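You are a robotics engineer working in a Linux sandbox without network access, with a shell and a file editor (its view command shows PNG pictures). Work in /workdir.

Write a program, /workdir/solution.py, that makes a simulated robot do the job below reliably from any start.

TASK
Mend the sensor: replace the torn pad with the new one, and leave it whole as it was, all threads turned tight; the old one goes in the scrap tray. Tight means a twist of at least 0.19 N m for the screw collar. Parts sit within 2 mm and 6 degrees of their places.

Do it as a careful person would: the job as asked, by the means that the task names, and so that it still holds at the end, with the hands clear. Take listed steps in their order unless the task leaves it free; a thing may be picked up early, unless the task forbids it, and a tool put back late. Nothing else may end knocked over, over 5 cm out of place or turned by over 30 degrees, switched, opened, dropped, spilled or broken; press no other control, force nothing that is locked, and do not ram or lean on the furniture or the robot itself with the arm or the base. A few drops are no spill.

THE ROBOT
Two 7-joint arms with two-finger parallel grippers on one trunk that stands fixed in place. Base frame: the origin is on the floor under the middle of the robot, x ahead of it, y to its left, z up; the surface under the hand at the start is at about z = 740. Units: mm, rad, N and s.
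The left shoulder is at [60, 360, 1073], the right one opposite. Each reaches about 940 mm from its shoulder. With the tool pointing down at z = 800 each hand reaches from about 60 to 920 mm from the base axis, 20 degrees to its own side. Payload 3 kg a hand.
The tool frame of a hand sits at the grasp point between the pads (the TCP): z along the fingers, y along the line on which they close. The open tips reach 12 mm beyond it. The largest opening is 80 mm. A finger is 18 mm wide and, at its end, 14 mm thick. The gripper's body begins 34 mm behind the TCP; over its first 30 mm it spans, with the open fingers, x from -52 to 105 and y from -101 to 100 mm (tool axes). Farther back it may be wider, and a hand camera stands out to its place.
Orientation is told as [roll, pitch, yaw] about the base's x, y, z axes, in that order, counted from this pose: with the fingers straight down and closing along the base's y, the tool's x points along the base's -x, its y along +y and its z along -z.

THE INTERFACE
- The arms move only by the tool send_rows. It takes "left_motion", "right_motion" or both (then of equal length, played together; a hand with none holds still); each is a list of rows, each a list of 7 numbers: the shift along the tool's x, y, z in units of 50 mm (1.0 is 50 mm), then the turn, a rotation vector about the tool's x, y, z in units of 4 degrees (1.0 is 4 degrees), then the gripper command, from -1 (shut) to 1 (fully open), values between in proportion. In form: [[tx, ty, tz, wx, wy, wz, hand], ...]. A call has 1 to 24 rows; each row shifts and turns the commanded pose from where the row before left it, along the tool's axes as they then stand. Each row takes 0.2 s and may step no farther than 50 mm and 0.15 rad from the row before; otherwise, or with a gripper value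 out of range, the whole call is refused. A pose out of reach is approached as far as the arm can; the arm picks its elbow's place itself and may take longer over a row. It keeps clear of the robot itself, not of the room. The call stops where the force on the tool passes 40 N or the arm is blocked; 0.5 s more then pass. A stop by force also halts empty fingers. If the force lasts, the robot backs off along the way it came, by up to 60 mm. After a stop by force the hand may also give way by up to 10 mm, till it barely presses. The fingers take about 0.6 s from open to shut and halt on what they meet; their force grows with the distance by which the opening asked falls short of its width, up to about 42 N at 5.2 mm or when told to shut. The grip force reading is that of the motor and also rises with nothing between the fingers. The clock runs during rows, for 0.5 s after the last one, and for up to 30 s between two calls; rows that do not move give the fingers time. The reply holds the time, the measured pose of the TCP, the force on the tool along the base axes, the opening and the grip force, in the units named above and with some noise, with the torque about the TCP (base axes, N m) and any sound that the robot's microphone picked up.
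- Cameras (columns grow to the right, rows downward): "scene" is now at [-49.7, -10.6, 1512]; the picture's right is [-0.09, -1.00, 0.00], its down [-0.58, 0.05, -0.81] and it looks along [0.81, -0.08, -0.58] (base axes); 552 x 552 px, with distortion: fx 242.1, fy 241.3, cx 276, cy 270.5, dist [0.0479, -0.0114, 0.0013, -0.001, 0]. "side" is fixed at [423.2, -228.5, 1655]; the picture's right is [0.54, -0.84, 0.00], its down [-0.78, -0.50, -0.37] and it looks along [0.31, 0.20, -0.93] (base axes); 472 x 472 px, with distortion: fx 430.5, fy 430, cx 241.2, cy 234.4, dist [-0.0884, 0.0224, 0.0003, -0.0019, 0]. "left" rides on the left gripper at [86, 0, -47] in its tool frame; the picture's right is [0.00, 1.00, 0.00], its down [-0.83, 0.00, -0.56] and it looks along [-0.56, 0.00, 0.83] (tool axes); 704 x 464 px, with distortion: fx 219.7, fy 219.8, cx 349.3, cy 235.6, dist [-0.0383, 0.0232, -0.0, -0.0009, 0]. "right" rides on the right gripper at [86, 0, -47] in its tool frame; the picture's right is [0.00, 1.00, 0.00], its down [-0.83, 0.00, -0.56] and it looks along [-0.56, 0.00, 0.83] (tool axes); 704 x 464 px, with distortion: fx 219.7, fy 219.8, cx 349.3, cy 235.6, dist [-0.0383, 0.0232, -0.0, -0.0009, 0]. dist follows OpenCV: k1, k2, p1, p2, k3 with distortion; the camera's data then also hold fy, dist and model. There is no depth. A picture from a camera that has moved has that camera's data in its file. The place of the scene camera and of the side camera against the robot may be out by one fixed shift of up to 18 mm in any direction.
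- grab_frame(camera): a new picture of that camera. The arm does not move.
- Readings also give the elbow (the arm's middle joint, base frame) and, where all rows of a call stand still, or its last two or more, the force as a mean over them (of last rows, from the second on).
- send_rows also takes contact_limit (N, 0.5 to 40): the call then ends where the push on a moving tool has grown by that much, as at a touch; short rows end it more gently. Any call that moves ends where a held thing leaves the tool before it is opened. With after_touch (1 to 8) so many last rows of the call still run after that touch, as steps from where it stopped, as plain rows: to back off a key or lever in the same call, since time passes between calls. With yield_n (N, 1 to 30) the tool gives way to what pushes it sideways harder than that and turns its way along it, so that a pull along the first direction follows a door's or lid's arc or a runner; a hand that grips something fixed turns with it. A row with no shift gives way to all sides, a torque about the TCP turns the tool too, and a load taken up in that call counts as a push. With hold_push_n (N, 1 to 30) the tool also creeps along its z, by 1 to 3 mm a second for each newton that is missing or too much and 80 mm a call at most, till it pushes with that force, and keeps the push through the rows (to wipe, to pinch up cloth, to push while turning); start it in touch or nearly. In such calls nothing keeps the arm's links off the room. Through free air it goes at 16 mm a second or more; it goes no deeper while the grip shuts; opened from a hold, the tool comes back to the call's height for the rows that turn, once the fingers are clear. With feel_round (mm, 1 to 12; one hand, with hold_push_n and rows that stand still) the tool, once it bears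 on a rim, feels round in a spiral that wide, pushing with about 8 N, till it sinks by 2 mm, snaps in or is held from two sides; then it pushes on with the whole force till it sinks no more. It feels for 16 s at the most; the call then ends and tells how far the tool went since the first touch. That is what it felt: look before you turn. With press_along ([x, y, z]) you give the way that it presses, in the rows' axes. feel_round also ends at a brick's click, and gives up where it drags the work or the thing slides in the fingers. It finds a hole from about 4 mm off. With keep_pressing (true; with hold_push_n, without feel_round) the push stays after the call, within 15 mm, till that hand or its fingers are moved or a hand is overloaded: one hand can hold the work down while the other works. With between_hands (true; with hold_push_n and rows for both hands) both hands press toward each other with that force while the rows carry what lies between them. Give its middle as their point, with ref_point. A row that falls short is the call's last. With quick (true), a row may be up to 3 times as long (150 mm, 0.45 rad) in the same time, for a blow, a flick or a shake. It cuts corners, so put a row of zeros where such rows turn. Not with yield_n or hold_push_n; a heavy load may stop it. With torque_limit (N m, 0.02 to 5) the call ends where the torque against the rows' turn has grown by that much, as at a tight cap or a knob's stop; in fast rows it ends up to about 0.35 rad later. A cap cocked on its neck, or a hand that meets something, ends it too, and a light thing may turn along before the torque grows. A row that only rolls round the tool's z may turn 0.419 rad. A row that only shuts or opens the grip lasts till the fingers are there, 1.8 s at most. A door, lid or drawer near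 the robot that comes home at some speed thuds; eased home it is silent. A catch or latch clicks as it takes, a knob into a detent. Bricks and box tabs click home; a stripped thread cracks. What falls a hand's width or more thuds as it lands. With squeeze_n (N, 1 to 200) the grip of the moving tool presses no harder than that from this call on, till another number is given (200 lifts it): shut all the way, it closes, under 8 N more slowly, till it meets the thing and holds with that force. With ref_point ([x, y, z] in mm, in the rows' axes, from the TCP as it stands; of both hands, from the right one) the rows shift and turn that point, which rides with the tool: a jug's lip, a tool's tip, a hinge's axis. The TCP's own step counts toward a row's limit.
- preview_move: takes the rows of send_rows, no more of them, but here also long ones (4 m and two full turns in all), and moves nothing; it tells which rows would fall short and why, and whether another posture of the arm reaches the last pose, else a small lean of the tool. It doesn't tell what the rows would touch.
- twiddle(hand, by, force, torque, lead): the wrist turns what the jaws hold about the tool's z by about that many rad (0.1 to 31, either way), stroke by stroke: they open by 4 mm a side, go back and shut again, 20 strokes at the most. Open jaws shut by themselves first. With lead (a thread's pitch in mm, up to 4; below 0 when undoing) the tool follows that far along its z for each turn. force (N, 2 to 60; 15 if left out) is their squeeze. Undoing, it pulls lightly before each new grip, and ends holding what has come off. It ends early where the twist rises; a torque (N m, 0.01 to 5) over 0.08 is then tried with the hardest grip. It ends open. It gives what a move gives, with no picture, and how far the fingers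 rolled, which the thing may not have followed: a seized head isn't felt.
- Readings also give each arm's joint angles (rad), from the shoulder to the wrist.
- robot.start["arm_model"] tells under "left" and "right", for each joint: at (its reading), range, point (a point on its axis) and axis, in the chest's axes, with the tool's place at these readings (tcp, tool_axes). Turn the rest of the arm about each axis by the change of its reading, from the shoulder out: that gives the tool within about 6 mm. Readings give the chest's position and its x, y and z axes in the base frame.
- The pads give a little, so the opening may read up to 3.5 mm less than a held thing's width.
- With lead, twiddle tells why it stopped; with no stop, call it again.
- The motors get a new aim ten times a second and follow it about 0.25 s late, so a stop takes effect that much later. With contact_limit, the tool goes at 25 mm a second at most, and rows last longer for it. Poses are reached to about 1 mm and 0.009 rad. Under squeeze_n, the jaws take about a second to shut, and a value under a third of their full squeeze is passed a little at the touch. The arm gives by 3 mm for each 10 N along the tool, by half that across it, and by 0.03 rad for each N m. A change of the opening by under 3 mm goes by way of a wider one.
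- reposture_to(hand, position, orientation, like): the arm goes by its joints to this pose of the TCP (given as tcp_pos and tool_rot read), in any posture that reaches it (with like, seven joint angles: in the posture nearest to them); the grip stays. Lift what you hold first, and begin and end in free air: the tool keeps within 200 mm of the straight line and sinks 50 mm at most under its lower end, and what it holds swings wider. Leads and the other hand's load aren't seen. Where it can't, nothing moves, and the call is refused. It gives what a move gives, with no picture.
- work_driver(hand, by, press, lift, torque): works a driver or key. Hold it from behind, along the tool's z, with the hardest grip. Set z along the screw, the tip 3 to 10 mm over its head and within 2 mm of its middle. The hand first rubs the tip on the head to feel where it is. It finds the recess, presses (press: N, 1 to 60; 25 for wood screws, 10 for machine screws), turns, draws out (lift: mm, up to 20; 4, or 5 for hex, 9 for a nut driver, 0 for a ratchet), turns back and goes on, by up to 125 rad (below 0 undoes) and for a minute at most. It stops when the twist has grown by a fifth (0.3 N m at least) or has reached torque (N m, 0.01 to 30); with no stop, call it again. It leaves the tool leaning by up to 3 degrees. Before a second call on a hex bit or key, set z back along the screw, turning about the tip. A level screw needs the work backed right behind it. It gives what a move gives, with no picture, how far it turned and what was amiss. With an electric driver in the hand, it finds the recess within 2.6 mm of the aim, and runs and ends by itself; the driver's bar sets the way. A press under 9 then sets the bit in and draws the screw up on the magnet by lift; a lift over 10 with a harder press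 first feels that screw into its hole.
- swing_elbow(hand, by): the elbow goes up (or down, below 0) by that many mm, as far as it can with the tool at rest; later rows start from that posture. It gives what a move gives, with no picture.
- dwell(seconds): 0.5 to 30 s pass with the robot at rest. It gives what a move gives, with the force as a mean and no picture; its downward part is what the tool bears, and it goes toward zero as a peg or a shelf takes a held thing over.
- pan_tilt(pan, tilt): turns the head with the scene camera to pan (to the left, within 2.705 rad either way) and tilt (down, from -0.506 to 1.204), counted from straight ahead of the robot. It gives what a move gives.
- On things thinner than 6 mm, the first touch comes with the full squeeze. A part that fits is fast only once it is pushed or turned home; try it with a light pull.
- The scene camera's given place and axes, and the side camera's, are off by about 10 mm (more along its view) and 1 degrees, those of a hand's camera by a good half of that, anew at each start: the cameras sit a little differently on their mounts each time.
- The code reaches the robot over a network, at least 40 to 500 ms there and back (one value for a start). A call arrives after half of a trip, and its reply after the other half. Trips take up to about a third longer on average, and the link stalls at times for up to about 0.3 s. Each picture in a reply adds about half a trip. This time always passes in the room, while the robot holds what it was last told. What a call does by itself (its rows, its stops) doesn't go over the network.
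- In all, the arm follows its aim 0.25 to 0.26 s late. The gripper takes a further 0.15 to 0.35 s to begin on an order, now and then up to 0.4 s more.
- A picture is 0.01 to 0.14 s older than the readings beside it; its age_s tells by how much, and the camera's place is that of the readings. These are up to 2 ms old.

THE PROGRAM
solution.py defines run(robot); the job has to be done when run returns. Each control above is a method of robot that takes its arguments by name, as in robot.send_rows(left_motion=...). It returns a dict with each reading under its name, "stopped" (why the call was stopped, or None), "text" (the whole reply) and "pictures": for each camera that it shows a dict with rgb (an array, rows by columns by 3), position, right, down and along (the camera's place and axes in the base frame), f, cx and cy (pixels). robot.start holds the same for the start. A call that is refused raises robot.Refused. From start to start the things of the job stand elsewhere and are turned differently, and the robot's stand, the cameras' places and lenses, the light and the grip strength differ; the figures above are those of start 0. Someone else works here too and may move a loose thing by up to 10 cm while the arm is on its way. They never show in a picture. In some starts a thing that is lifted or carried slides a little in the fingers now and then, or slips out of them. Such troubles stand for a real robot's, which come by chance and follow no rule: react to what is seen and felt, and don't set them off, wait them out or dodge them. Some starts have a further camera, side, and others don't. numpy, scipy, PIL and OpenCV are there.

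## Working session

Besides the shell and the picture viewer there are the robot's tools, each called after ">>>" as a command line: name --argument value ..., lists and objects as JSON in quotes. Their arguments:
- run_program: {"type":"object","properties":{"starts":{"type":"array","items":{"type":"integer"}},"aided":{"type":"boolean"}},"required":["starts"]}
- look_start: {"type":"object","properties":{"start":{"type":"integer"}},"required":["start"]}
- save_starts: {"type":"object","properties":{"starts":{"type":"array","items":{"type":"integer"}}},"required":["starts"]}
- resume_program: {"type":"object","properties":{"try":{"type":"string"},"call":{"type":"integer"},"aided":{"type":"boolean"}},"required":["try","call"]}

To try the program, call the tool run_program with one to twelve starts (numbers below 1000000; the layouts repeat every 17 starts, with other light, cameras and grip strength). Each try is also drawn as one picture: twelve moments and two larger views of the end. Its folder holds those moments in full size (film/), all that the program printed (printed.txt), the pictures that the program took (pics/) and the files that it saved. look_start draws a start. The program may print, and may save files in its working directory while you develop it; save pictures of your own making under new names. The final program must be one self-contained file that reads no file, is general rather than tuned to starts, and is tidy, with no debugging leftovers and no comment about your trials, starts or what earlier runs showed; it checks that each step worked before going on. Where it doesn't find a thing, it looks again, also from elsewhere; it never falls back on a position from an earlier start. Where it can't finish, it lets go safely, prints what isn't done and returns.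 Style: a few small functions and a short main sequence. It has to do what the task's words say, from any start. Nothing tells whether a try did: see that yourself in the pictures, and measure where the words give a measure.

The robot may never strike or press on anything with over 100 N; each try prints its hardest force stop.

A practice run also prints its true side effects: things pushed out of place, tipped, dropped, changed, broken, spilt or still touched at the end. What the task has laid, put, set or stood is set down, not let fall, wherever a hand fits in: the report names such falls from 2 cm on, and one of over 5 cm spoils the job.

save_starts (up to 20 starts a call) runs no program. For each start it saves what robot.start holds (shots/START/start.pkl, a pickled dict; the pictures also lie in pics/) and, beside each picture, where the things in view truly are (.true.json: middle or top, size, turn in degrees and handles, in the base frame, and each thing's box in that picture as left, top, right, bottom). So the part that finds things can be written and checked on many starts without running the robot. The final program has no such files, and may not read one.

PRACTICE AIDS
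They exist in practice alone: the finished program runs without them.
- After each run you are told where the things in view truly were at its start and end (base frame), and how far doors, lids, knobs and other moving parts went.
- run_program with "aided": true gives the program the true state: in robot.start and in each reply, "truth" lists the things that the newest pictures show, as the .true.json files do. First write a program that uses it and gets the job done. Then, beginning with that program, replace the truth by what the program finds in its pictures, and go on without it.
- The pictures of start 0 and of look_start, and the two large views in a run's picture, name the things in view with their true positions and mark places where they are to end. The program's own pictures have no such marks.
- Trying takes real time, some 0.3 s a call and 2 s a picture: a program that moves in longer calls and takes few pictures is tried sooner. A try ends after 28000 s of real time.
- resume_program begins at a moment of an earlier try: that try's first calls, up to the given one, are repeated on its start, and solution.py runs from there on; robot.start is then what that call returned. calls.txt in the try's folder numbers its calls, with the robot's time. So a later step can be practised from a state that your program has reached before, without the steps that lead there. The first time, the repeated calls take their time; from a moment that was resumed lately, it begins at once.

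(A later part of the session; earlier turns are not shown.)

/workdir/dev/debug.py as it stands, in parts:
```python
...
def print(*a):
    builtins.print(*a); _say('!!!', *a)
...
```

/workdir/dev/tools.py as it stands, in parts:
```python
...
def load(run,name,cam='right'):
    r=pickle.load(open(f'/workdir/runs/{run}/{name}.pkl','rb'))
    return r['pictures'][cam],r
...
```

```bash
cd /workdir; cat dev/debug.py; echo ------; cat dev/test_drop.py; echo -----; cat dev/spotdata.py; echo ----; cat /tmp/ev6.py; echo ----; cat dev/runs.py; cat dev/ed.py; ls runs | tail -30
```

```text
# ---------------- development logging (not part of the final program)
import builtins, time, pickle, traceback, sys as _sys
_log = open('log.txt', 'w', buffering=1)
_state = dict(n=0, truth={}, last='', t=0)
def _say(*a): builtins.print(*a, file=_log)
def print(*a):
    builtins.print(*a); _say('!!!', *a)
def _r(v, d=1): return np.round(np.asarray(v, float), d).tolist()
def _stack():
    f = _sys._getframe(2); names = []
    while f:
        if f.f_code.co_filename == _stack.__code__.co_filename and not f.f_code.co_name.startswith(('_', '<')) and f.f_code.co_name not in ('run', 'persist', 'send', 'glide', 'travel'):
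            names.append(f.f_code.co_name)
        f = f.f_back
    return '>'.join(names[::-1])
class _Spy:
    def __init__(s, robot): s._robot = robot; s.start = robot.start; s.Refused = robot.Refused
    def __getattr__(s, name):
        def _call(**kw):
            r = getattr(s._robot, name)(**kw); _state['n'] += 1
            side = 'left' if 'left_motion' in kw or kw.get('camera') == 'left' or kw.get('hand') == 'left' else 'right'
            if name == 'grab_frame':
                _say(f"{_state['n']:3d} PIC {_stack()}")
            elif f'{side}_tcp_pos' in r:
                extra = [x for x in r['text'].split('\n') if not x.startswith(('left_', 'right_', 'chest', 'head pan', 'time_s', 'right joints', 'left joints', 'done'))]
                _say(f"{_state['n']:3d} {r['time_s']:.0f}s {_stack()} {side[0].upper()}{_r(r[side+'_tcp_pos'])} r{_r(np.degrees(r[side+'_tool_rot']))} F{_r(r[side+'_wrist_force'],0)} T{r[side+'_wrist_torque'][2]} w{r[side+'_grip_width']}", ('>> ' + ' | '.join(extra)) if extra else '')
            if r.get('truth'):
                ch = []
                for t in r['truth']:
                    if 'centre' not in t: continue
                    v = ([int(x) for x in t['centre']], t.get('tilt'))
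                    if _state['truth'].get(t['name']) != v: ch.append(f"{t['name']}{v[0]}t{v[1]}")
                    _state['truth'][t['name']] = v
                if ch: _say('        *', ' '.join(ch))
                if name == 'grab_frame': pickle.dump(r['truth'], open(f"truth_{_state['n']:03d}.pkl", 'wb'))
            return r
        return _call
def _trace(owner, name, show):
    f = getattr(owner, name) if owner else globals()[name]
    def _g(*a, **k):
        r = f(*a, **k); _say('     =', name, show(r, *a)); return r
    if owner: setattr(owner, name, _g)
    else: globals()[name] = _g
def _p(p): return None if p is None else f'{_r(p.foot)} tilt {tilt(p.axis):.1f}' + (f' dir {np.degrees(np.arctan2(p.axis[1], p.axis[0])):.0f}' if 8 < tilt(p.axis) < 172 else '')
_fit = fit
def fit(*a, **k):
    r = _fit(*a, **k)
    if r[0] > 0.62 or _sys._getframe(1).f_code.co_name not in ('<listcomp>', 'spot'): _say(f'     = fit {r[0]:.2f}', _p(r[1]))
    return r
_trace(None, 'spot', lambda r, *a: f'{a[1].name} {len(a[2])} {_p(r)}')
_trace(None, 'way_up', lambda r, *a: _p(r))
_trace(None, 'spot_tray', lambda r, *a: None if r is None else _r(r))
_trace(None, 'fit_mount', lambda r, *a: f'{_r(r[0], 5)} {_r(r[1], 2)}')
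_trace(Survey, 'feel_table', lambda r, b, *a: b.table)
_trace(Survey, 'find_free_place', lambda r, *a: _r(r))
_trace(Handling, 'look_at_hold', lambda r, b, *a: f'{_r(b.hold.foot)} {_r(np.degrees(b.hold.axis[:2]))}')
_trace(Handling, 'lower', lambda r, *a: round(r, 1))
_run = run
def run(robot):
    try: _run(_Spy(robot))
    except Exception:
        _say(traceback.format_exc()); raise
------

def _run(robot):
    rng = np.random.default_rng(int(np.asarray(robot.start['pictures']['scene']['rgb']).sum()))
    b = Repair(robot)
    def _drop(part):
        b.fallen = b.fallen or part.name in dropped
        b.pick(part, b.hands[0])
        place = b.find_free_place(b.hands, 120)
        kind = rng.choice(['tilt', 'near', 'near', 'flip', 'near'])
        print('TEST drop', part.name, kind)
        if kind == 'flip':
            b.hold = part.shape.flipped(b.hold); b.turn_over(); b.hold = part.shape.flipped(b.hold); b.set_down(place, 30); b.use(b.hands[0])
        else:
            if kind == 'near':
                a = rng.uniform(0, 2 * np.pi); place = b.sensor + rng.uniform(12, 70) * np.array([np.cos(a), np.sin(a), 0])
                place[:2] += unit(place[:2] - b.hand.shoulder[:2]) * min(b.hand.spare_reach(b.over(place, 120)) - 5, 0)
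                b.travel(b.over(place, 120))
            else:
                b.travel(b.over(place, 120), tool_axes(rng.uniform(-85, -50), rng.uniform(50, 62)))
                b.hand.feel(b.over(place, 100), step=5)
            b.hand.jaws(80); b.hand.send([STILL] * 5); b.held = None
            b.hand.go(b.over(place, 150)); b.travel(b.over(place, 150))
            b.poses[part] = Pose(b.over(place, 0), UP)
        dropped.add(part.name)
    def _put(part):
        b.fallen = True; b.put_on(part)
    dropped = set()
    try:
        b.persist(b.find_sensor); b.persist(b.set_aside, COLLAR); b.persist(b.set_aside, RING); b.persist(b.scrap, TORN_PAD)
        for part in (NEW_PAD, RING, COLLAR):
            b.use(b.hands[0])
            b.persist(_drop, part); b.persist(_put, part)
            print('TEST ok', part.name)
    except Mishap as m:
        print('TEST FAILED', m); b.let_go()
-----
import sys,re,glob,pickle; sys.path.insert(0,'/workdir/dev')
from main import *
from runs import *
from tools import mounts, truth_at
PARTS={p.name:p for p in (TORN_PAD,NEW_PAD,RING,COLLAR)}
def searches(run):
    P=pics(run) if not run.startswith('041') else None; M=mounts(run); last=[]; fits=[]
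    for l in open(f'/workdir/runs/{run}/log.txt'):
        if ' PIC ' in l: last=(last+[int(l.split()[0])])[-2:]; fits=[]; where=l.split()[-1]
        m=re.match(r'\s+= fit ([\d.]+) (\[.*\]) tilt ([\d.]+)(?: dir (-?\d+))?',l)
        if m:
            t,d=np.radians(float(m[3])),np.radians(float(m[4] or 0))
            ax=np.array([np.sin(t)*np.cos(d),np.sin(t)*np.sin(d),np.cos(t)]) if m[4] else UP*np.sign(np.cos(t))
            fits.append(Pose(np.array(eval(m[2])),ax))
        m=re.match(r'\s+= spot (torn pad|new pad|clamp ring|screw collar) ',l)
        if m and fits and where.endswith('search'):
            side=P[last[0]].split('_')[-1][:-4]
            yield last,[load(P[k]) for k in last],M.get(side,np.zeros(6)),PARTS[m[1]],fits,truth_at(run,last[0]).get(m[1])
----
import sys; sys.path.insert(0,'/workdir/dev')
from spotdata import *
from multiprocessing import Pool
def near_share(view,shape,pose,s):
    _,pix,n=edges(view,shape,pose)
    found,sure=snap_to_edges(view,pix,n,2.5)
    d2=((found-pix)**2).sum(1)
    return float(np.average(d2,weights=sure+1e-6)), float(np.mean(np.exp(-d2/2/s**2)*(sure>0.2))), len(pix)
def one(run):
    out=[]
    for last,ps,mount,part,fits,t in searches(run):
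        views=[View(p,mount) for p in ps]; rows=[]
        for g in fits:
            sc,p=fit(views,part.shape,[g],4,0.02 if abs(g.axis[2])>0.99 else 0.15)
            if sc<0.6 or not views[0].shows_colour(part,p): continue
            c=p.foot+part.shape.height/2*p.axis
            dt=abs(tilt(p.axis)-t['tilt']) if t else 99
            if t and part is RING: dt=min(dt,abs(180-tilt(p.axis)-t['tilt']))
            d=np.linalg.norm(c-t['centre']) if t else 99
            m=np.mean([near_share(v,part.shape,p,0.7) for v in views],0)
            rows.append(dict(sc=sc,mis=m[0],share=m[1],n=m[2],d=d,dt=dt,tilt=tilt(p.axis),h=views[0].eye[2]-740,c=c))
        if rows: out.append((run,last[0],part.name,t and t['tilt'],rows))
    return out
with Pool(4) as pool: R=sum(pool.map(one,[d.split('/')[-1] for d in sorted(glob.glob('/workdir/runs/042_*'))]),[])
pickle.dump(R,open('/tmp/R.pkl','wb')); print(len(R))
----
import glob,json,numpy as np
from PIL import Image
def pics(run):
    fs=sorted((f for f in glob.glob(f'/workdir/runs/{run}/pics/*.png') if '/000_' not in f),key=lambda f:int(f.split('/')[-1].split('_')[0]))
    calls=[int(l.split()[0]) for l in open(f'/workdir/runs/{run}/calls.txt') if 'grab_frame' in l]
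    assert len(fs)==len(calls)
    return dict(zip(calls,fs))
def load(f):
    d=json.load(open(f[:-4]+'.json')); d['rgb']=np.array(Image.open(f).convert('RGB')); return d
class Ed:
    def __init__(s,f='/workdir/dev/main.py'): s.f=f; s.s=open(f).read()
    def rep(s,a,b):
        assert s.s.count(a)==1,(s.s.count(a),a); s.s=s.s.replace(a,b)
    def between(s,a,b,new):
        assert s.s.count(a)==1,(s.s.count(a),a); i=s.s.index(a); j=s.s.index(b,i+len(a)); s.s=s.s[:i]+new+s.s[j:]
    def save(s): open(s.f,'w').write(s.s)
032_start136
032_start137
033_start133
034_start133
035_start133
036_start133
037_start133
038_start46
038_start47
038_start48
038_start49
038_start50
038_start51
038_start52
038_start53
038_start54
038_start55
038_start56
038_start57
039_start125
040_start129
041_start133
042_start58
042_start59
042_start60
042_start61
042_start62
042_start63
042_start64
042_start65
```

```bash
cd /workdir; grep -n "PIC" runs/042_start62/log.txt | awk '{print $NF}' | sort | uniq -c | sort -rn | head -20; grep -n "spot" runs/042_start62/log.txt | head -5; sed -i "s/where.endswith('search')/'search' in where/" dev/spotdata.py; time python /tmp/ev6.py
```

```text
     10 put_on>pick>take>grasp>look
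      7 put_on>pick>take>find>look_closely>search>look
      7 put_on>pick>take>find>look_closely>look_over>look
      3 find_sensor>calibrate>look
      2 set_aside>set_down>bring_over>look_at_hold>look
      2 set_aside>pick>take>grasp>look
      2 set_aside>pick>take>find>look_closely>search>look
      2 set_aside>pick>take>find>look_closely>look_over>look
      2 set_aside>find_free_place>views_around>look_over>look
      2 scrap>pick>take>grasp>look
      2 pick>take>grasp>look
      1 scrap>tray_near>look_over>look
      1 scrap>set_down>bring_over>look_at_hold>look
      1 scrap>pick>take>find>look_closely>search>look
      1 scrap>pick>take>find>look_closely>look_over>look
      1 scrap>in_tray>tray_near>look_over>look
      1 scrap>in_tray>find>look_closely>search>look
      1 scrap>in_tray>find>look_closely>look_over>look
      1 scrap>find_tray>views_around>look_over>look
      1 put_on>pick>take>find>search>views_around>look_over>look
9:     = spot sensor 1 [664.2, -152.1, 746.1] tilt 0.5
13:     = spot sensor 1 [663.7, -150.1, 746.8] tilt 0.4
45:     = spot screw collar 2 [669.0, -149.5, 785.5] tilt 0.1
127:     = spot clamp ring 7 [669.6, -149.2, 806.0] tilt 0.2
164:     = spot_tray [663.3, 24.6, 743.8]multiprocessing.pool.RemoteTraceback: 
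"""
Traceback (most recent call last):
  File "/tmp/ev6.py", line 11, in one
    for last,ps,mount,part,fits,t in searches(run):
                                     ~~~~~~~~^^^^^
  File "/workdir/dev/spotdata.py", line 18, in searches
    yield last,[load(P[k]) for k in last],M.get(side,np.zeros(6)),PARTS[m[1]],fits,truth_at(run,last[0]).get(m[1])
                                                                                   ~~~~~~~~^^^^^^^^^^^^^
  File "/workdir/dev/tools.py", line 37, in truth_at
    def truth_at(run,n): return {x['name']:x for x in pickle.load(open(f'/workdir/runs/{run}/truth_{n:03d}.pkl','rb'))}
                                                                  ~~~~^^^^^^^^^^^^^^^^^^^^^^^^^^^^^^^^^^^^^^^^^^^^^^^
FileNotFoundError: [Errno 2] No such file or directory: '/workdir/runs/042_start61/truth_294.pkl'
"""

The above exception was the direct cause of the following exception:

Traceback (most recent call last):
  File "/tmp/ev6.py", line 24, in <module>
    with Pool(4) as pool: R=sum(pool.map(one,[d.split('/')[-1] for d in sorted(glob.glob('/workdir/runs/042_*'))]),[])
                                ~~~~~~~~^^^^^^^^^^^^^^^^^^^^^^^^^^^^^^^^^^^^^^^^^^^^^^^^^^^^^^^^^^^^^^^^^^^^^^^^^^
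FileNotFoundError: [Errno 2] No such file or directory: '/workdir/runs/042_start61/truth_294.pkl'

real	0m19.431s
user	0m35.858s
sys	0m0.766s
```

```bash
cd /workdir; cat dev/tools.py | sed -n 25,45p; python - <<'E'
s=open('/workdir/dev/tools.py').read()
s=s.replace("def truth_at(run,n): return {x['name']:x for x in pickle.load(open(f'/workdir/runs/{run}/truth_{n:03d}.pkl','rb'))}",
"""def truth_at(run,n):
    import os
    f=f'/workdir/runs/{run}/truth_{n:03d}.pkl'
    return {x['name']:x for x in pickle.load(open(f,'rb'))} if os.path.exists(f) else {}""")
open('/workdir/dev/tools.py','w').write(s)
E
time python /tmp/ev6.py
python - <<'E'
import pickle,numpy as np
R=pickle.load(open('/tmp/R.pkl','rb'))
for run,n,name,t,rows in R:
    good=[r for r in rows if r['d']<5 and r['dt']<15]; bad=[r for r in rows if not(r['d']<5 and r['dt']<15)]
    if not bad: 
        continue
    f=lambda r:f"sc{r['sc']:.2f} mis{r['mis']:.2f} sh{r['share']:.2f} n{r['n']:.0f} t{r['tilt']:.0f} d{r['d']:.0f}"
    print(run[-2:],n,name[:9],t,f"h{rows[0]['h']:.0f}",'| G',f(max(good,key=lambda r:r['sc'])) if good else '-','| B',f(max(bad,key=lambda r:r['sc'])),'| Bsh',f(max(bad,key=lambda r:r['share'])))
E
```

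```text
    ns=[int(l.split()[0]) for l in open(f'/workdir/runs/{run}/log.txt') if ' PIC ' in l]
    fs=sorted((f for f in glob.glob(f'/workdir/runs/{run}/pics/*.png') if '/000_' not in f),key=lambda f:int(f.split('/')[-1].split('_')[0]))
    assert len(ns)==len(fs),(len(ns),len(fs))
    f=fs[ns.index(n)]
    d=json.load(open(f[:-4]+'.json')); d['rgb']=np.array(Image.open(f).convert('RGB')); d['cam']=f[:-4].split('_')[-1]; return d
def mounts(run):
    L=open(f'/workdir/runs/{run}/log.txt').read().split('\n'); out={}; side='right'
    for l in L:
        m=re.search(r' ([LR])\[',l)
        if m: side='left' if m[1]=='L' else 'right'
        if '= fit_mount' in l: out[side]=np.array(eval(l[l.index('['):l.index(']')+1]))
    return out
def truth_at(run,n): return {x['name']:x for x in pickle.load(open(f'/workdir/runs/{run}/truth_{n:03d}.pkl','rb'))}
161
58 195 new pad 0 h178 | G sc0.83 mis0.38 sh0.79 n124 t1 d1 | B sc0.78 mis0.81 sh0.61 n124 t18 d2 | Bsh sc0.69 mis0.44 sh0.75 n75 t180 d14
58 337 screw col 180 h278 | G sc0.98 mis0.49 sh0.72 n180 t180 d2 | B sc0.91 mis0.94 sh0.60 n198 t1 d2 | Bsh sc0.91 mis0.94 sh0.60 n198 t1 d2
58 341 screw col 180 h180 | G sc0.94 mis0.39 sh0.65 n173 t179 d2 | B sc0.72 mis1.45 sh0.34 n214 t20 d5 | Bsh sc0.69 mis1.30 sh0.36 n204 t21 d6
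58 382 screw col 0 h179 | G sc0.97 mis0.39 sh0.75 n216 t0 d1 | B sc0.85 mis1.19 sh0.35 n204 t24 d5 | Bsh sc0.73 mis0.59 sh0.57 n174 t179 d2
59 186 new pad 180 h163 | G sc0.96 mis0.18 sh0.90 n75 t180 d1 | B sc0.97 mis0.42 sh0.73 n68 t130 d6 | Bsh sc0.97 mis0.42 sh0.73 n68 t130 d6
59 228 new pad 0 h163 | G sc0.81 mis0.72 sh0.61 n127 t13 d3 | B sc0.82 mis0.66 sh0.64 n124 t16 d2 | Bsh sc0.82 mis0.66 sh0.64 n124 t16 d2
59 490 screw col 90 h261 | G - | B sc0.61 mis1.29 sh0.42 n210 t78 d4510 | Bsh sc0.61 mis1.29 sh0.42 n210 t78 d4510
60 192 new pad 110 h171 | G sc0.87 mis0.23 sh0.81 n95 t109 d1 | B sc0.73 mis1.13 sh0.47 n82 t120 d10 | Bsh sc0.64 mis0.99 sh0.53 n76 t124 d6
60 220 new pad 0 h172 | G sc0.85 mis0.51 sh0.70 n122 t14 d2 | B sc0.77 mis0.77 sh0.59 n123 t18 d1 | Bsh sc0.77 mis0.77 sh0.59 n123 t18 d1
60 281 clamp rin 0 h173 | G sc0.98 mis0.41 sh0.77 n174 t0 d1 | B sc0.88 mis1.23 sh0.42 n175 t17 d3 | Bsh sc0.88 mis1.23 sh0.42 n175 t17 d3
60 307 clamp rin 0 h273 | G sc0.98 mis0.34 sh0.76 n173 t0 d2 | B sc0.71 mis1.46 sh0.40 n132 t96 d292 | Bsh sc0.63 mis0.94 sh0.53 n158 t98 d319
60 341 clamp rin 0 h172 | G sc0.75 mis0.49 sh0.67 n176 t0 d1 | B sc0.78 mis1.31 sh0.37 n172 t22 d5 | Bsh sc0.62 mis1.07 sh0.37 n122 t179 d11
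60 371 clamp rin 0 h171 | G sc0.75 mis0.42 sh0.69 n175 t0 d1 | B sc0.75 mis1.28 sh0.38 n171 t22 d5 | Bsh sc0.75 mis1.28 sh0.38 n171 t22 d5
60 420 screw col 0 h173 | G sc0.94 mis0.51 sh0.73 n214 t0 d1 | B sc0.80 mis1.38 sh0.34 n212 t26 d5 | Bsh sc0.71 mis0.39 sh0.66 n168 t179 d1
60 427 screw col 0 h172 | G sc0.96 mis0.40 sh0.71 n217 t0 d1 | B sc0.82 mis1.51 sh0.38 n212 t18 d5 | Bsh sc0.68 mis0.70 sh0.54 n174 t179 d1
60 434 screw col 0 h171 | G sc0.96 mis0.43 sh0.71 n216 t0 d1 | B sc0.79 mis1.48 sh0.35 n209 t22 d4 | Bsh sc0.68 mis0.64 sh0.56 n177 t179 d1
60 441 screw col 0 h174 | G sc0.96 mis0.40 sh0.69 n217 t0 d1 | B sc0.77 mis1.22 sh0.40 n215 t15 d6 | Bsh sc0.67 mis0.64 sh0.51 n175 t179 d2
60 448 screw col 0 h171 | G sc0.96 mis0.40 sh0.70 n218 t0 d1 | B sc0.84 mis1.45 sh0.38 n210 t20 d4 | Bsh sc0.69 mis0.63 sh0.52 n174 t179 d1
60 455 screw col 0 h172 | G sc0.96 mis0.38 sh0.68 n216 t1 d1 | B sc0.83 mis1.56 sh0.37 n211 t18 d5 | Bsh sc0.69 mis0.73 sh0.51 n175 t179 d1
61 206 new pad 0 h171 | G sc0.82 mis0.69 sh0.59 n122 t9 d2 | B sc0.66 mis1.29 sh0.47 n91 t118 d9 | Bsh sc0.63 mis0.54 sh0.61 n71 t180 d4
61 227 new pad 0 h171 | G sc0.81 mis0.59 sh0.68 n128 t2 d1 | B sc0.63 mis1.48 sh0.38 n116 t24 d150 | Bsh sc0.63 mis1.48 sh0.38 n116 t24 d150
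61 294 clamp rin None h171 | G - | B sc0.98 mis0.45 sh0.65 n174 t0 d99 | Bsh sc0.98 mis0.45 sh0.65 n174 t0 d99
61 336 clamp rin 0 h169 | G sc0.98 mis0.37 sh0.71 n175 t0 d1 | B sc0.95 mis1.31 sh0.46 n168 t32 d2 | Bsh sc0.95 mis1.31 sh0.46 n168 t32 d2
61 405 screw col 180 h169 | G sc0.94 mis0.52 sh0.65 n175 t179 d2 | B sc0.73 mis1.28 sh0.40 n214 t13 d5 | Bsh sc0.73 mis1.28 sh0.40 n214 t13 d5
61 448 screw col 0 h170 | G sc0.96 mis0.34 sh0.73 n216 t1 d1 | B sc0.82 mis1.65 sh0.32 n214 t10 d5 | Bsh sc0.69 mis0.58 sh0.54 n176 t179 d1
62 173 new pad 110 h159 | G sc0.87 mis0.14 sh0.88 n85 t109 d2 | B sc0.85 mis1.00 sh0.55 n77 t180 d9 | Bsh sc0.85 mis1.00 sh0.55 n77 t180 d9
62 186 new pad 110 h160 | G sc0.85 mis0.18 sh0.87 n86 t109 d1 | B sc0.85 mis0.93 sh0.56 n72 t180 d9 | Bsh sc0.85 mis0.93 sh0.56 n72 t180 d9
62 199 new pad 110 h159 | G sc0.84 mis0.17 sh0.87 n86 t109 d1 | B sc0.85 mis1.06 sh0.54 n73 t180 d9 | Bsh sc0.84 mis1.04 sh0.54 n74 t180 d9
62 210 new pad 110 h159 | G sc0.85 mis0.19 sh0.84 n86 t109 d1 | B sc0.85 mis1.03 sh0.54 n72 t180 d9 | Bsh sc0.85 mis1.03 sh0.54 n72 t180 d9
62 221 new pad 110 h159 | G sc0.84 mis0.18 sh0.81 n86 t108 d2 | B sc0.84 mis1.05 sh0.54 n72 t180 d9 | Bsh sc0.84 mis1.05 sh0.54 n72 t180 d9
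62 234 new pad 110 h159 | G sc0.84 mis0.20 sh0.83 n85 t109 d2 | B sc0.84 mis1.09 sh0.54 n74 t180 d9 | Bsh sc0.84 mis1.05 sh0.55 n72 t180 d9
63 223 new pad 90 h262 | G - | B sc0.67 mis0.96 sh0.54 n78 t117 d241 | Bsh sc0.67 mis0.96 sh0.54 n78 t117 d241
63 231 new pad 90 h262 | G - | B sc0.69 mis1.25 sh0.48 n80 t115 d267 | Bsh sc0.66 mis1.30 sh0.48 n78 t106 d271
63 305 new pad 110 h163 | G sc0.87 mis0.18 sh0.88 n86 t109 d1 | B sc0.88 mis0.97 sh0.56 n82 t180 d8 | Bsh sc0.88 mis0.75 sh0.61 n78 t119 d6
63 316 new pad 110 h164 | G sc0.85 mis0.14 sh0.89 n92 t109 d1 | B sc0.85 mis1.04 sh0.52 n78 t124 d6 | Bsh sc0.81 mis0.88 sh0.57 n74 t180 d9
63 343 new pad 110 h163 | G sc0.86 mis0.15 sh0.88 n94 t109 d1 | B sc0.77 mis1.02 sh0.55 n70 t119 d7 | Bsh sc0.76 mis1.00 sh0.56 n71 t120 d6
63 370 new pad 109 h164 | G sc0.92 mis0.18 sh0.90 n84 t109 d2 | B sc0.90 mis0.89 sh0.58 n82 t180 d8 | Bsh sc0.85 mis0.77 sh0.60 n78 t124 d5
63 383 new pad 109 h163 | G sc0.86 mis0.19 sh0.84 n88 t108 d1 | B sc0.88 mis0.78 sh0.60 n74 t180 d9 | Bsh sc0.88 mis0.78 sh0.60 n74 t180 d9
64 308 clamp rin 0 h173 | G sc0.98 mis0.28 sh0.82 n175 t0 d1 | B sc0.96 mis1.07 sh0.54 n164 t30 d2 | Bsh sc0.96 mis1.07 sh0.54 n164 t30 d2
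64 366 screw col 92 h275 | G - | B sc0.88 mis1.17 sh0.45 n206 t37 d464 | Bsh sc0.88 mis1.17 sh0.45 n206 t37 d464
64 378 screw col 92 h275 | G - | B sc0.67 mis1.55 sh0.36 n208 t81 d428 | Bsh sc0.67 mis1.55 sh0.36 n208 t81 d428
64 409 screw col 92 h276 | G - | B sc0.91 mis0.97 sh0.47 n206 t37 d465 | Bsh sc0.91 mis0.97 sh0.47 n206 t37 d465
64 413 screw col 92 h276 | G - | B sc0.65 mis1.77 sh0.34 n212 t78 d463 | Bsh sc0.65 mis1.77 sh0.34 n212 t78 d463
64 456 screw col 92 h276 | G - | B sc0.75 mis1.66 sh0.36 n173 t98 d464 | Bsh sc0.62 mis1.61 sh0.37 n207 t87 d463
64 475 screw col 92 h274 | G - | B sc0.68 mis1.49 sh0.36 n208 t27 d481 | Bsh sc0.65 mis1.55 sh0.39 n148 t90 d19
64 483 screw col 92 h275 | G sc0.66 mis0.82 sh0.57 n191 t90 d4 | B sc0.90 mis0.26 sh0.81 n149 t92 d9 | Bsh sc0.90 mis0.26 sh0.81 n149 t92 d9
64 491 screw col 92 h275 | G sc0.68 mis0.72 sh0.57 n192 t91 d3 | B sc0.87 mis0.33 sh0.79 n150 t93 d6 | Bsh sc0.87 mis0.33 sh0.79 n150 t93 d6
64 499 screw col 92 h276 | G - | B sc0.90 mis0.89 sh0.50 n208 t70 d470 | Bsh sc0.90 mis0.89 sh0.50 n208 t70 d470
64 507 screw col 92 h274 | G - | B sc0.86 mis1.42 sh0.41 n206 t32 d469 | Bsh sc0.86 mis1.42 sh0.41 n206 t32 d469
64 515 screw col 92 h276 | G sc0.89 mis0.33 sh0.76 n147 t93 d4 | B sc0.64 mis1.61 sh0.31 n192 t10 d23 | Bsh sc0.62 mis1.46 sh0.35 n155 t180 d3
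64 535 screw col 92 h274 | G - | B sc0.67 mis1.36 sh0.42 n148 t90 d15 | Bsh sc0.67 mis1.36 sh0.42 n148 t90 d15
64 543 screw col 92 h275 | G - | B sc0.89 mis0.40 sh0.74 n149 t92 d7 | Bsh sc0.89 mis0.40 sh0.74 n149 t92 d7
64 551 screw col 92 h275 | G sc0.88 mis0.31 sh0.78 n150 t92 d5 | B sc0.63 mis1.66 sh0.38 n147 t180 d8 | Bsh sc0.63 mis1.66 sh0.38 n147 t180 d8
64 559 screw col 92 h275 | G - | B sc0.67 mis1.24 sh0.42 n212 t72 d466 | Bsh sc0.67 mis1.24 sh0.42 n212 t72 d466
64 571 screw col 92 h276 | G sc0.88 mis0.38 sh0.76 n148 t92 d4 | B sc0.64 mis1.58 sh0.27 n192 t16 d14 | Bsh sc0.64 mis1.58 sh0.27 n192 t16 d14
64 590 screw col 92 h277 | G - | B sc0.71 mis1.50 sh0.41 n147 t91 d21 | Bsh sc0.71 mis1.50 sh0.41 n147 t91 d21
64 598 screw col 92 h277 | G sc0.67 mis0.79 sh0.57 n191 t90 d2 | B sc0.89 mis0.32 sh0.77 n148 t92 d6 | Bsh sc0.89 mis0.32 sh0.77 n148 t92 d6
64 606 screw col 92 h276 | G sc0.88 mis0.29 sh0.78 n150 t92 d4 | B sc0.88 mis0.29 sh0.81 n151 t92 d7 | Bsh sc0.88 mis0.29 sh0.81 n151 t92 d7
64 622 screw col 92 h274 | G sc0.89 mis0.30 sh0.78 n144 t92 d4 | B sc0.66 mis1.29 sh0.35 n198 t27 d4 | Bsh sc0.66 mis1.29 sh0.35 n198 t27 d4
65 134 torn pad 0 h280 | G - | B sc0.67 mis1.11 sh0.48 n128 t0 d17 | Bsh sc0.67 mis1.11 sh0.48 n128 t0 d17
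65 269 clamp rin 65 h261 | G - | B sc0.68 mis0.59 sh0.64 n158 t88 d161 | Bsh sc0.68 mis0.59 sh0.64 n158 t88 d161
65 281 clamp rin 65 h258 | G - | B sc0.67 mis1.51 sh0.38 n132 t86 d192 | Bsh sc0.67 mis1.51 sh0.38 n132 t86 d192
65 293 clamp rin 65 h261 | G - | B sc0.64 mis1.35 sh0.44 n170 t97 d4 | Bsh sc0.64 mis1.35 sh0.44 n170 t97 d4
65 304 clamp rin 65 h159 | G - | B sc0.64 mis0.85 sh0.57 n158 t98 d139 | Bsh sc0.64 mis0.85 sh0.57 n158 t98 d139
65 313 clamp rin 65 h280 | G - | B sc0.73 mis1.33 sh0.47 n116 t101 d5 | Bsh sc0.73 mis1.33 sh0.47 n116 t101 d5
65 321 clamp rin 65 h280 | G - | B sc0.64 mis1.00 sh0.49 n126 t94 d182 | Bsh sc0.61 mis0.65 sh0.61 n158 t94 d151
65 341 clamp rin 65 h281 | G - | B sc0.70 mis0.84 sh0.57 n158 t95 d179 | Bsh sc0.70 mis0.87 sh0.57 n158 t95 d171
65 349 clamp rin 65 h280 | G - | B sc0.69 mis1.03 sh0.49 n122 t95 d168 | Bsh sc0.62 mis0.87 sh0.56 n132 t36 d244
65 353 clamp rin 65 h180 | G - | B sc0.70 mis1.21 sh0.53 n158 t91 d186 | Bsh sc0.63 mis1.14 sh0.55 n157 t92 d211
65 376 clamp rin 65 h282 | G - | B sc0.64 mis0.82 sh0.63 n108 t85 d173 | Bsh sc0.64 mis0.82 sh0.63 n108 t85 d173
65 392 clamp rin 65 h279 | G - | B sc0.80 mis0.61 sh0.64 n113 t87 d4 | Bsh sc0.80 mis0.61 sh0.64 n113 t87 d4
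65 400 clamp rin 65 h281 | G - | B sc0.68 mis0.99 sh0.51 n131 t79 d189 | Bsh sc0.68 mis0.99 sh0.51 n131 t79 d189
65 404 clamp rin 65 h178 | G - | B sc0.71 mis1.40 sh0.40 n130 t92 d211 | Bsh sc0.66 mis1.39 sh0.41 n130 t92 d196
65 419 clamp rin 65 h281 | G - | B sc0.64 mis0.96 sh0.51 n130 t82 d231 | Bsh sc0.64 mis0.96 sh0.51 n130 t82 d231
65 427 clamp rin 65 h278 | G - | B sc0.64 mis0.76 sh0.57 n109 t92 d3 | Bsh sc0.64 mis0.76 sh0.57 n109 t92 d3
65 443 clamp rin 65 h279 | G - | B sc0.84 mis0.69 sh0.62 n115 t89 d5 | Bsh sc0.84 mis0.68 sh0.62 n115 t89 d5
65 470 clamp rin 65 h280 | G - | B sc0.60 mis1.33 sh0.40 n160 t99 d5 | Bsh sc0.60 mis1.33 sh0.40 n160 t99 d5
65 478 clamp rin 65 h280 | G - | B sc0.67 mis0.58 sh0.64 n132 t83 d191 | Bsh sc0.67 mis0.58 sh0.64 n132 t83 d191
65 494 clamp rin 65 h281 | G - | B sc0.82 mis0.70 sh0.64 n116 t88 d5 | Bsh sc0.82 mis0.70 sh0.64 n116 t88 d5
65 506 clamp rin 65 h281 | G - | B sc0.68 mis0.57 sh0.62 n112 t35 d138 | Bsh sc0.68 mis0.57 sh0.62 n112 t35 d138
65 521 clamp rin 65 h280 | G - | B sc0.61 mis1.40 sh0.39 n160 t99 d5 | Bsh sc0.61 mis1.40 sh0.39 n160 t99 d5
65 529 clamp rin 65 h279 | G - | B sc0.65 mis0.82 sh0.57 n110 t92 d4 | Bsh sc0.65 mis0.82 sh0.57 n110 t92 d4
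65 545 clamp rin 65 h281 | G - | B sc0.83 mis0.71 sh0.62 n116 t89 d6 | Bsh sc0.83 mis0.71 sh0.63 n116 t89 d6
real	0m19.237s
user	0m35.931s
sys	0m0.633s
```

```bash
cd /workdir; python - <<'E'
import pickle,numpy as np
R=pickle.load(open('/tmp/R.pkl','rb'))
def ok(r): return r['d']<7.5 and r['dt']<15 and (r['d']<5 or r['dt']<4)
for name,f in [('old',lambda r:r['sc']+0.02*np.cos(np.radians(r['tilt']))+0.05*(abs(np.cos(np.radians(r['tilt'])))>0.998)),
  *[(f'mis{k} b{b}',lambda r,k=k,b=b:r['sc']-k*r['mis']+0.02*np.cos(np.radians(r['tilt']))+b*(abs(np.cos(np.radians(r['tilt'])))>0.998)) for k in (0.1,0.2,0.3,0.5) for b in (0,0.05)],
  *[(f'sh{k} b{b}',lambda r,k=k,b=b:r['sc']+k*r['share']+0.02*np.cos(np.radians(r['tilt']))+b*(abs(np.cos(np.radians(r['tilt'])))>0.998)) for k in (0.5,1) for b in (0,0.05)]]:
    m=[]
    for run,n,nm,t,rows in R:
        g=[f(r) for r in rows if ok(r)]; b=[f(r) for r in rows if not ok(r)]
        if g and b: m.append((round(max(g)-max(b),3),run[-2:],n))
    m.sort(); print(name,len(m),[(float(a),b,c) for a,b,c in m[:6]])
G=[max((r for r in rows if ok(r)),key=lambda r:r['sc']-0.3*r['mis']) for *_,rows in R if any(ok(r) for r in rows)]
print(np.sort([round(r['sc']-0.3*r['mis'],2) for r in G])[:30])
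B=[max(r['sc']-0.3*r['mis'] for r in rows if r['d']>25 and r['d']!=99) for *_,rows in R if any(r['d']>25 and r['d']!=99 for r in rows)]
print(np.sort(np.round(B,2))[::-1])
E
```

```text
old 43 [(-0.236, '64', 483), (-0.053, '63', 383), (-0.051, '63', 305), (-0.046, '62', 199), (-0.041, '62', 186), (-0.041, '62', 210)]
mis0.1 b0 43 [(-0.291, '64', 483), (-0.015, '59', 228), (0.01, '59', 186), (0.051, '63', 305), (0.056, '63', 383), (0.059, '60', 341)]
mis0.1 b0.05 43 [(-0.291, '64', 483), (0.006, '63', 383), (0.028, '63', 305), (0.032, '59', 228), (0.037, '62', 186), (0.04, '62', 210)]
mis0.2 b0 43 [(-0.347, '64', 483), (-0.004, '59', 228), (0.034, '59', 186), (0.107, '63', 305), (0.115, '63', 383), (0.12, '58', 337)]
mis0.2 b0.05 43 [(-0.347, '64', 483), (0.046, '59', 228), (0.065, '63', 383), (0.084, '59', 186), (0.106, '63', 305), (0.115, '62', 186)]
mis0.3 b0 43 [(-0.402, '64', 483), (0.01, '59', 228), (0.059, '59', 186), (0.154, '60', 220), (0.161, '58', 337), (0.164, '63', 305)]
mis0.3 b0.05 43 [(-0.402, '64', 483), (0.06, '59', 228), (0.109, '59', 186), (0.125, '63', 383), (0.164, '63', 305), (0.167, '58', 337)]
mis0.5 b0 43 [(-0.513, '64', 483), (0.037, '59', 228), (0.108, '59', 186), (0.191, '61', 206), (0.205, '60', 220), (0.215, '58', 195)]
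mis0.5 b0.05 43 [(-0.513, '64', 483), (0.087, '59', 228), (0.158, '59', 186), (0.191, '61', 206), (0.215, '58', 195), (0.221, '60', 420)]
sh0.5 b0 43 [(-0.359, '64', 483), (-0.029, '59', 228), (0.069, '59', 186), (0.095, '58', 337), (0.117, '63', 383), (0.128, '63', 305)]
sh0.5 b0.05 43 [(-0.359, '64', 483), (0.011, '59', 228), (0.067, '63', 383), (0.095, '58', 337), (0.104, '62', 221), (0.109, '63', 305)]
sh1 b0 43 [(-0.482, '64', 483), (-0.041, '59', 228), (0.152, '59', 186), (0.156, '58', 337), (0.192, '60', 220), (0.219, '58', 195)]
sh1 b0.05 43 [(-0.482, '64', 483), (0.003, '59', 228), (0.156, '58', 337), (0.186, '63', 383), (0.192, '60', 220), (0.202, '59', 186)]
[0.4  0.42 0.45 0.51 0.51 0.52 0.53 0.53 0.54 0.55 0.55 0.56 0.57 0.58
 0.58 0.58 0.58 0.58 0.58 0.59 0.59 0.6  0.6  0.6  0.62 0.63 0.63 0.63
 0.63 0.64]
[0.63 0.62 0.53 0.5  0.5  0.5  0.45 0.43 0.42 0.39 0.39 0.38 0.38 0.38
 0.38 0.36 0.33 0.32 0.3  0.29 0.25 0.23 0.23 0.22 0.2  0.19 0.12]
```

```bash
cd /workdir; cat lg.sh; for s in 58 59 60 61 62 63 64 65; do echo "== $s"; grep '!!!' runs/042_start$s/log.txt | cut -c1-120; done
```

```text
#!/bin/bash
# lg.sh run from to [grep -v pattern]
awk -v a=$2 -v b=$3 '/^ *[0-9]+ /{n=$1+0} n>=a&&n<=b' runs/$1/log.txt | grep -v "${4:-PIC}" | sed 's/>> stops so far[^|]*|\?/>>/; s/>> *stopped in row \([0-9]*\) ([a-z]* hand): the force on the tool changed.*/STOP\1/; s/>>$//; s/set_aside>//; s/views_around>//; s/look_over>//; s/look_closely>//; s/, /,/g; s/\.0\([],]\)/\1/g; s/^ *\*/   */' | cut -c1-220
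== 58
!!! TEST drop new pad near
!!! TEST ok new pad
!!! TEST drop clamp ring near
!!! TEST ok clamp ring
!!! TEST drop screw collar near
!!! TEST ok screw collar
== 59
!!! TEST drop new pad flip
!!! TEST ok new pad
!!! TEST drop clamp ring near
!!! TEST ok clamp ring
!!! TEST drop screw collar near
!!! Trouble: the screw collar was not found.
!!! Trouble: the screw collar was not found.
!!! Trouble: the screw collar was not found.
!!! Trouble: the screw collar was not found.
!!! Trouble: the screw collar was not found.
!!! Trouble: the screw collar was not found.
!!! TEST FAILED it went wrong too often
== 60
!!! TEST drop new pad tilt
!!! Trouble: stopped in row 9 (right hand): the held thing left the tool; the commanded pose is now the measured one.
!!! TEST ok new pad
!!! Trouble: stopped in row 7 (right hand): the held thing left the tool; the commanded pose is now the measured one.
!!! Trouble: stopped in row 7 (right hand): the held thing left the tool; the commanded pose is now the measured one.
!!! TEST drop clamp ring near
!!! Trouble: the clamp ring does not sit in its place.
!!! Trouble: the clamp ring does not sit in its place.
!!! TEST ok clamp ring
!!! TEST drop screw collar near
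!!! Trouble: the gripper cannot get at the screw collar.
!!! Trouble: the gripper cannot get at the screw collar.
!!! Trouble: the gripper cannot get at the screw collar.
!!! Trouble: the gripper cannot get at the screw collar.
!!! Trouble: the gripper cannot get at the screw collar.
!!! Trouble: the gripper cannot get at the screw collar.
!!! TEST FAILED it went wrong too often
== 61
!!! TEST drop new pad near
!!! TEST ok new pad
!!! TEST drop clamp ring flip
!!! TEST ok clamp ring
!!! TEST drop screw collar flip
!!! Trouble: the left arm fell short of its aim.
!!! TEST ok screw collar
== 62
!!! TEST drop new pad near
!!! Trouble: the new pad is no longer where it was seen.
!!! Trouble: the new pad is no longer where it was seen.
!!! Trouble: the new pad is no longer where it was seen.
!!! Trouble: the new pad is no longer where it was seen.
!!! Trouble: the new pad is no longer where it was seen.
!!! Trouble: the new pad is no longer where it was seen.
!!! TEST FAILED it went wrong too often
== 63
!!! Trouble: the screw collar is not rightly between the fingers.
!!! TEST drop new pad near
!!! Trouble: the gripper cannot get at the new pad.
!!! Trouble: the fingers met something on the way to the new pad.
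!!! Trouble: the fingers met something on the way to the new pad.
!!! Trouble: the new pad is no longer where it was seen.
!!! Trouble: the new pad is no longer where it was seen.
!!! Trouble: the new pad is no longer where it was seen.
!!! TEST FAILED it went wrong too often
== 64
!!! TEST drop new pad near
!!! TEST ok new pad
!!! TEST drop clamp ring flip
!!! TEST ok clamp ring
!!! TEST drop screw collar near
!!! Trouble: the screw collar was not found.
!!! Trouble: the screw collar was not found.
!!! Trouble: the screw collar is no longer where it was seen.
!!! Trouble: the screw collar was not found.
!!! Trouble: the screw collar was not found.
!!! Trouble: the screw collar was not found.
!!! TEST FAILED it went wrong too often
== 65
!!! TEST drop new pad near
!!! TEST ok new pad
!!! TEST drop clamp ring near
!!! Trouble: the clamp ring was not found.
!!! Trouble: the clamp ring is no longer where it was seen.
!!! Trouble: the clamp ring is no longer where it was seen.
!!! Trouble: the clamp ring was not found.
!!! Trouble: the clamp ring was not found.
!!! Trouble: the clamp ring was not found.
!!! TEST FAILED it went wrong too often
```

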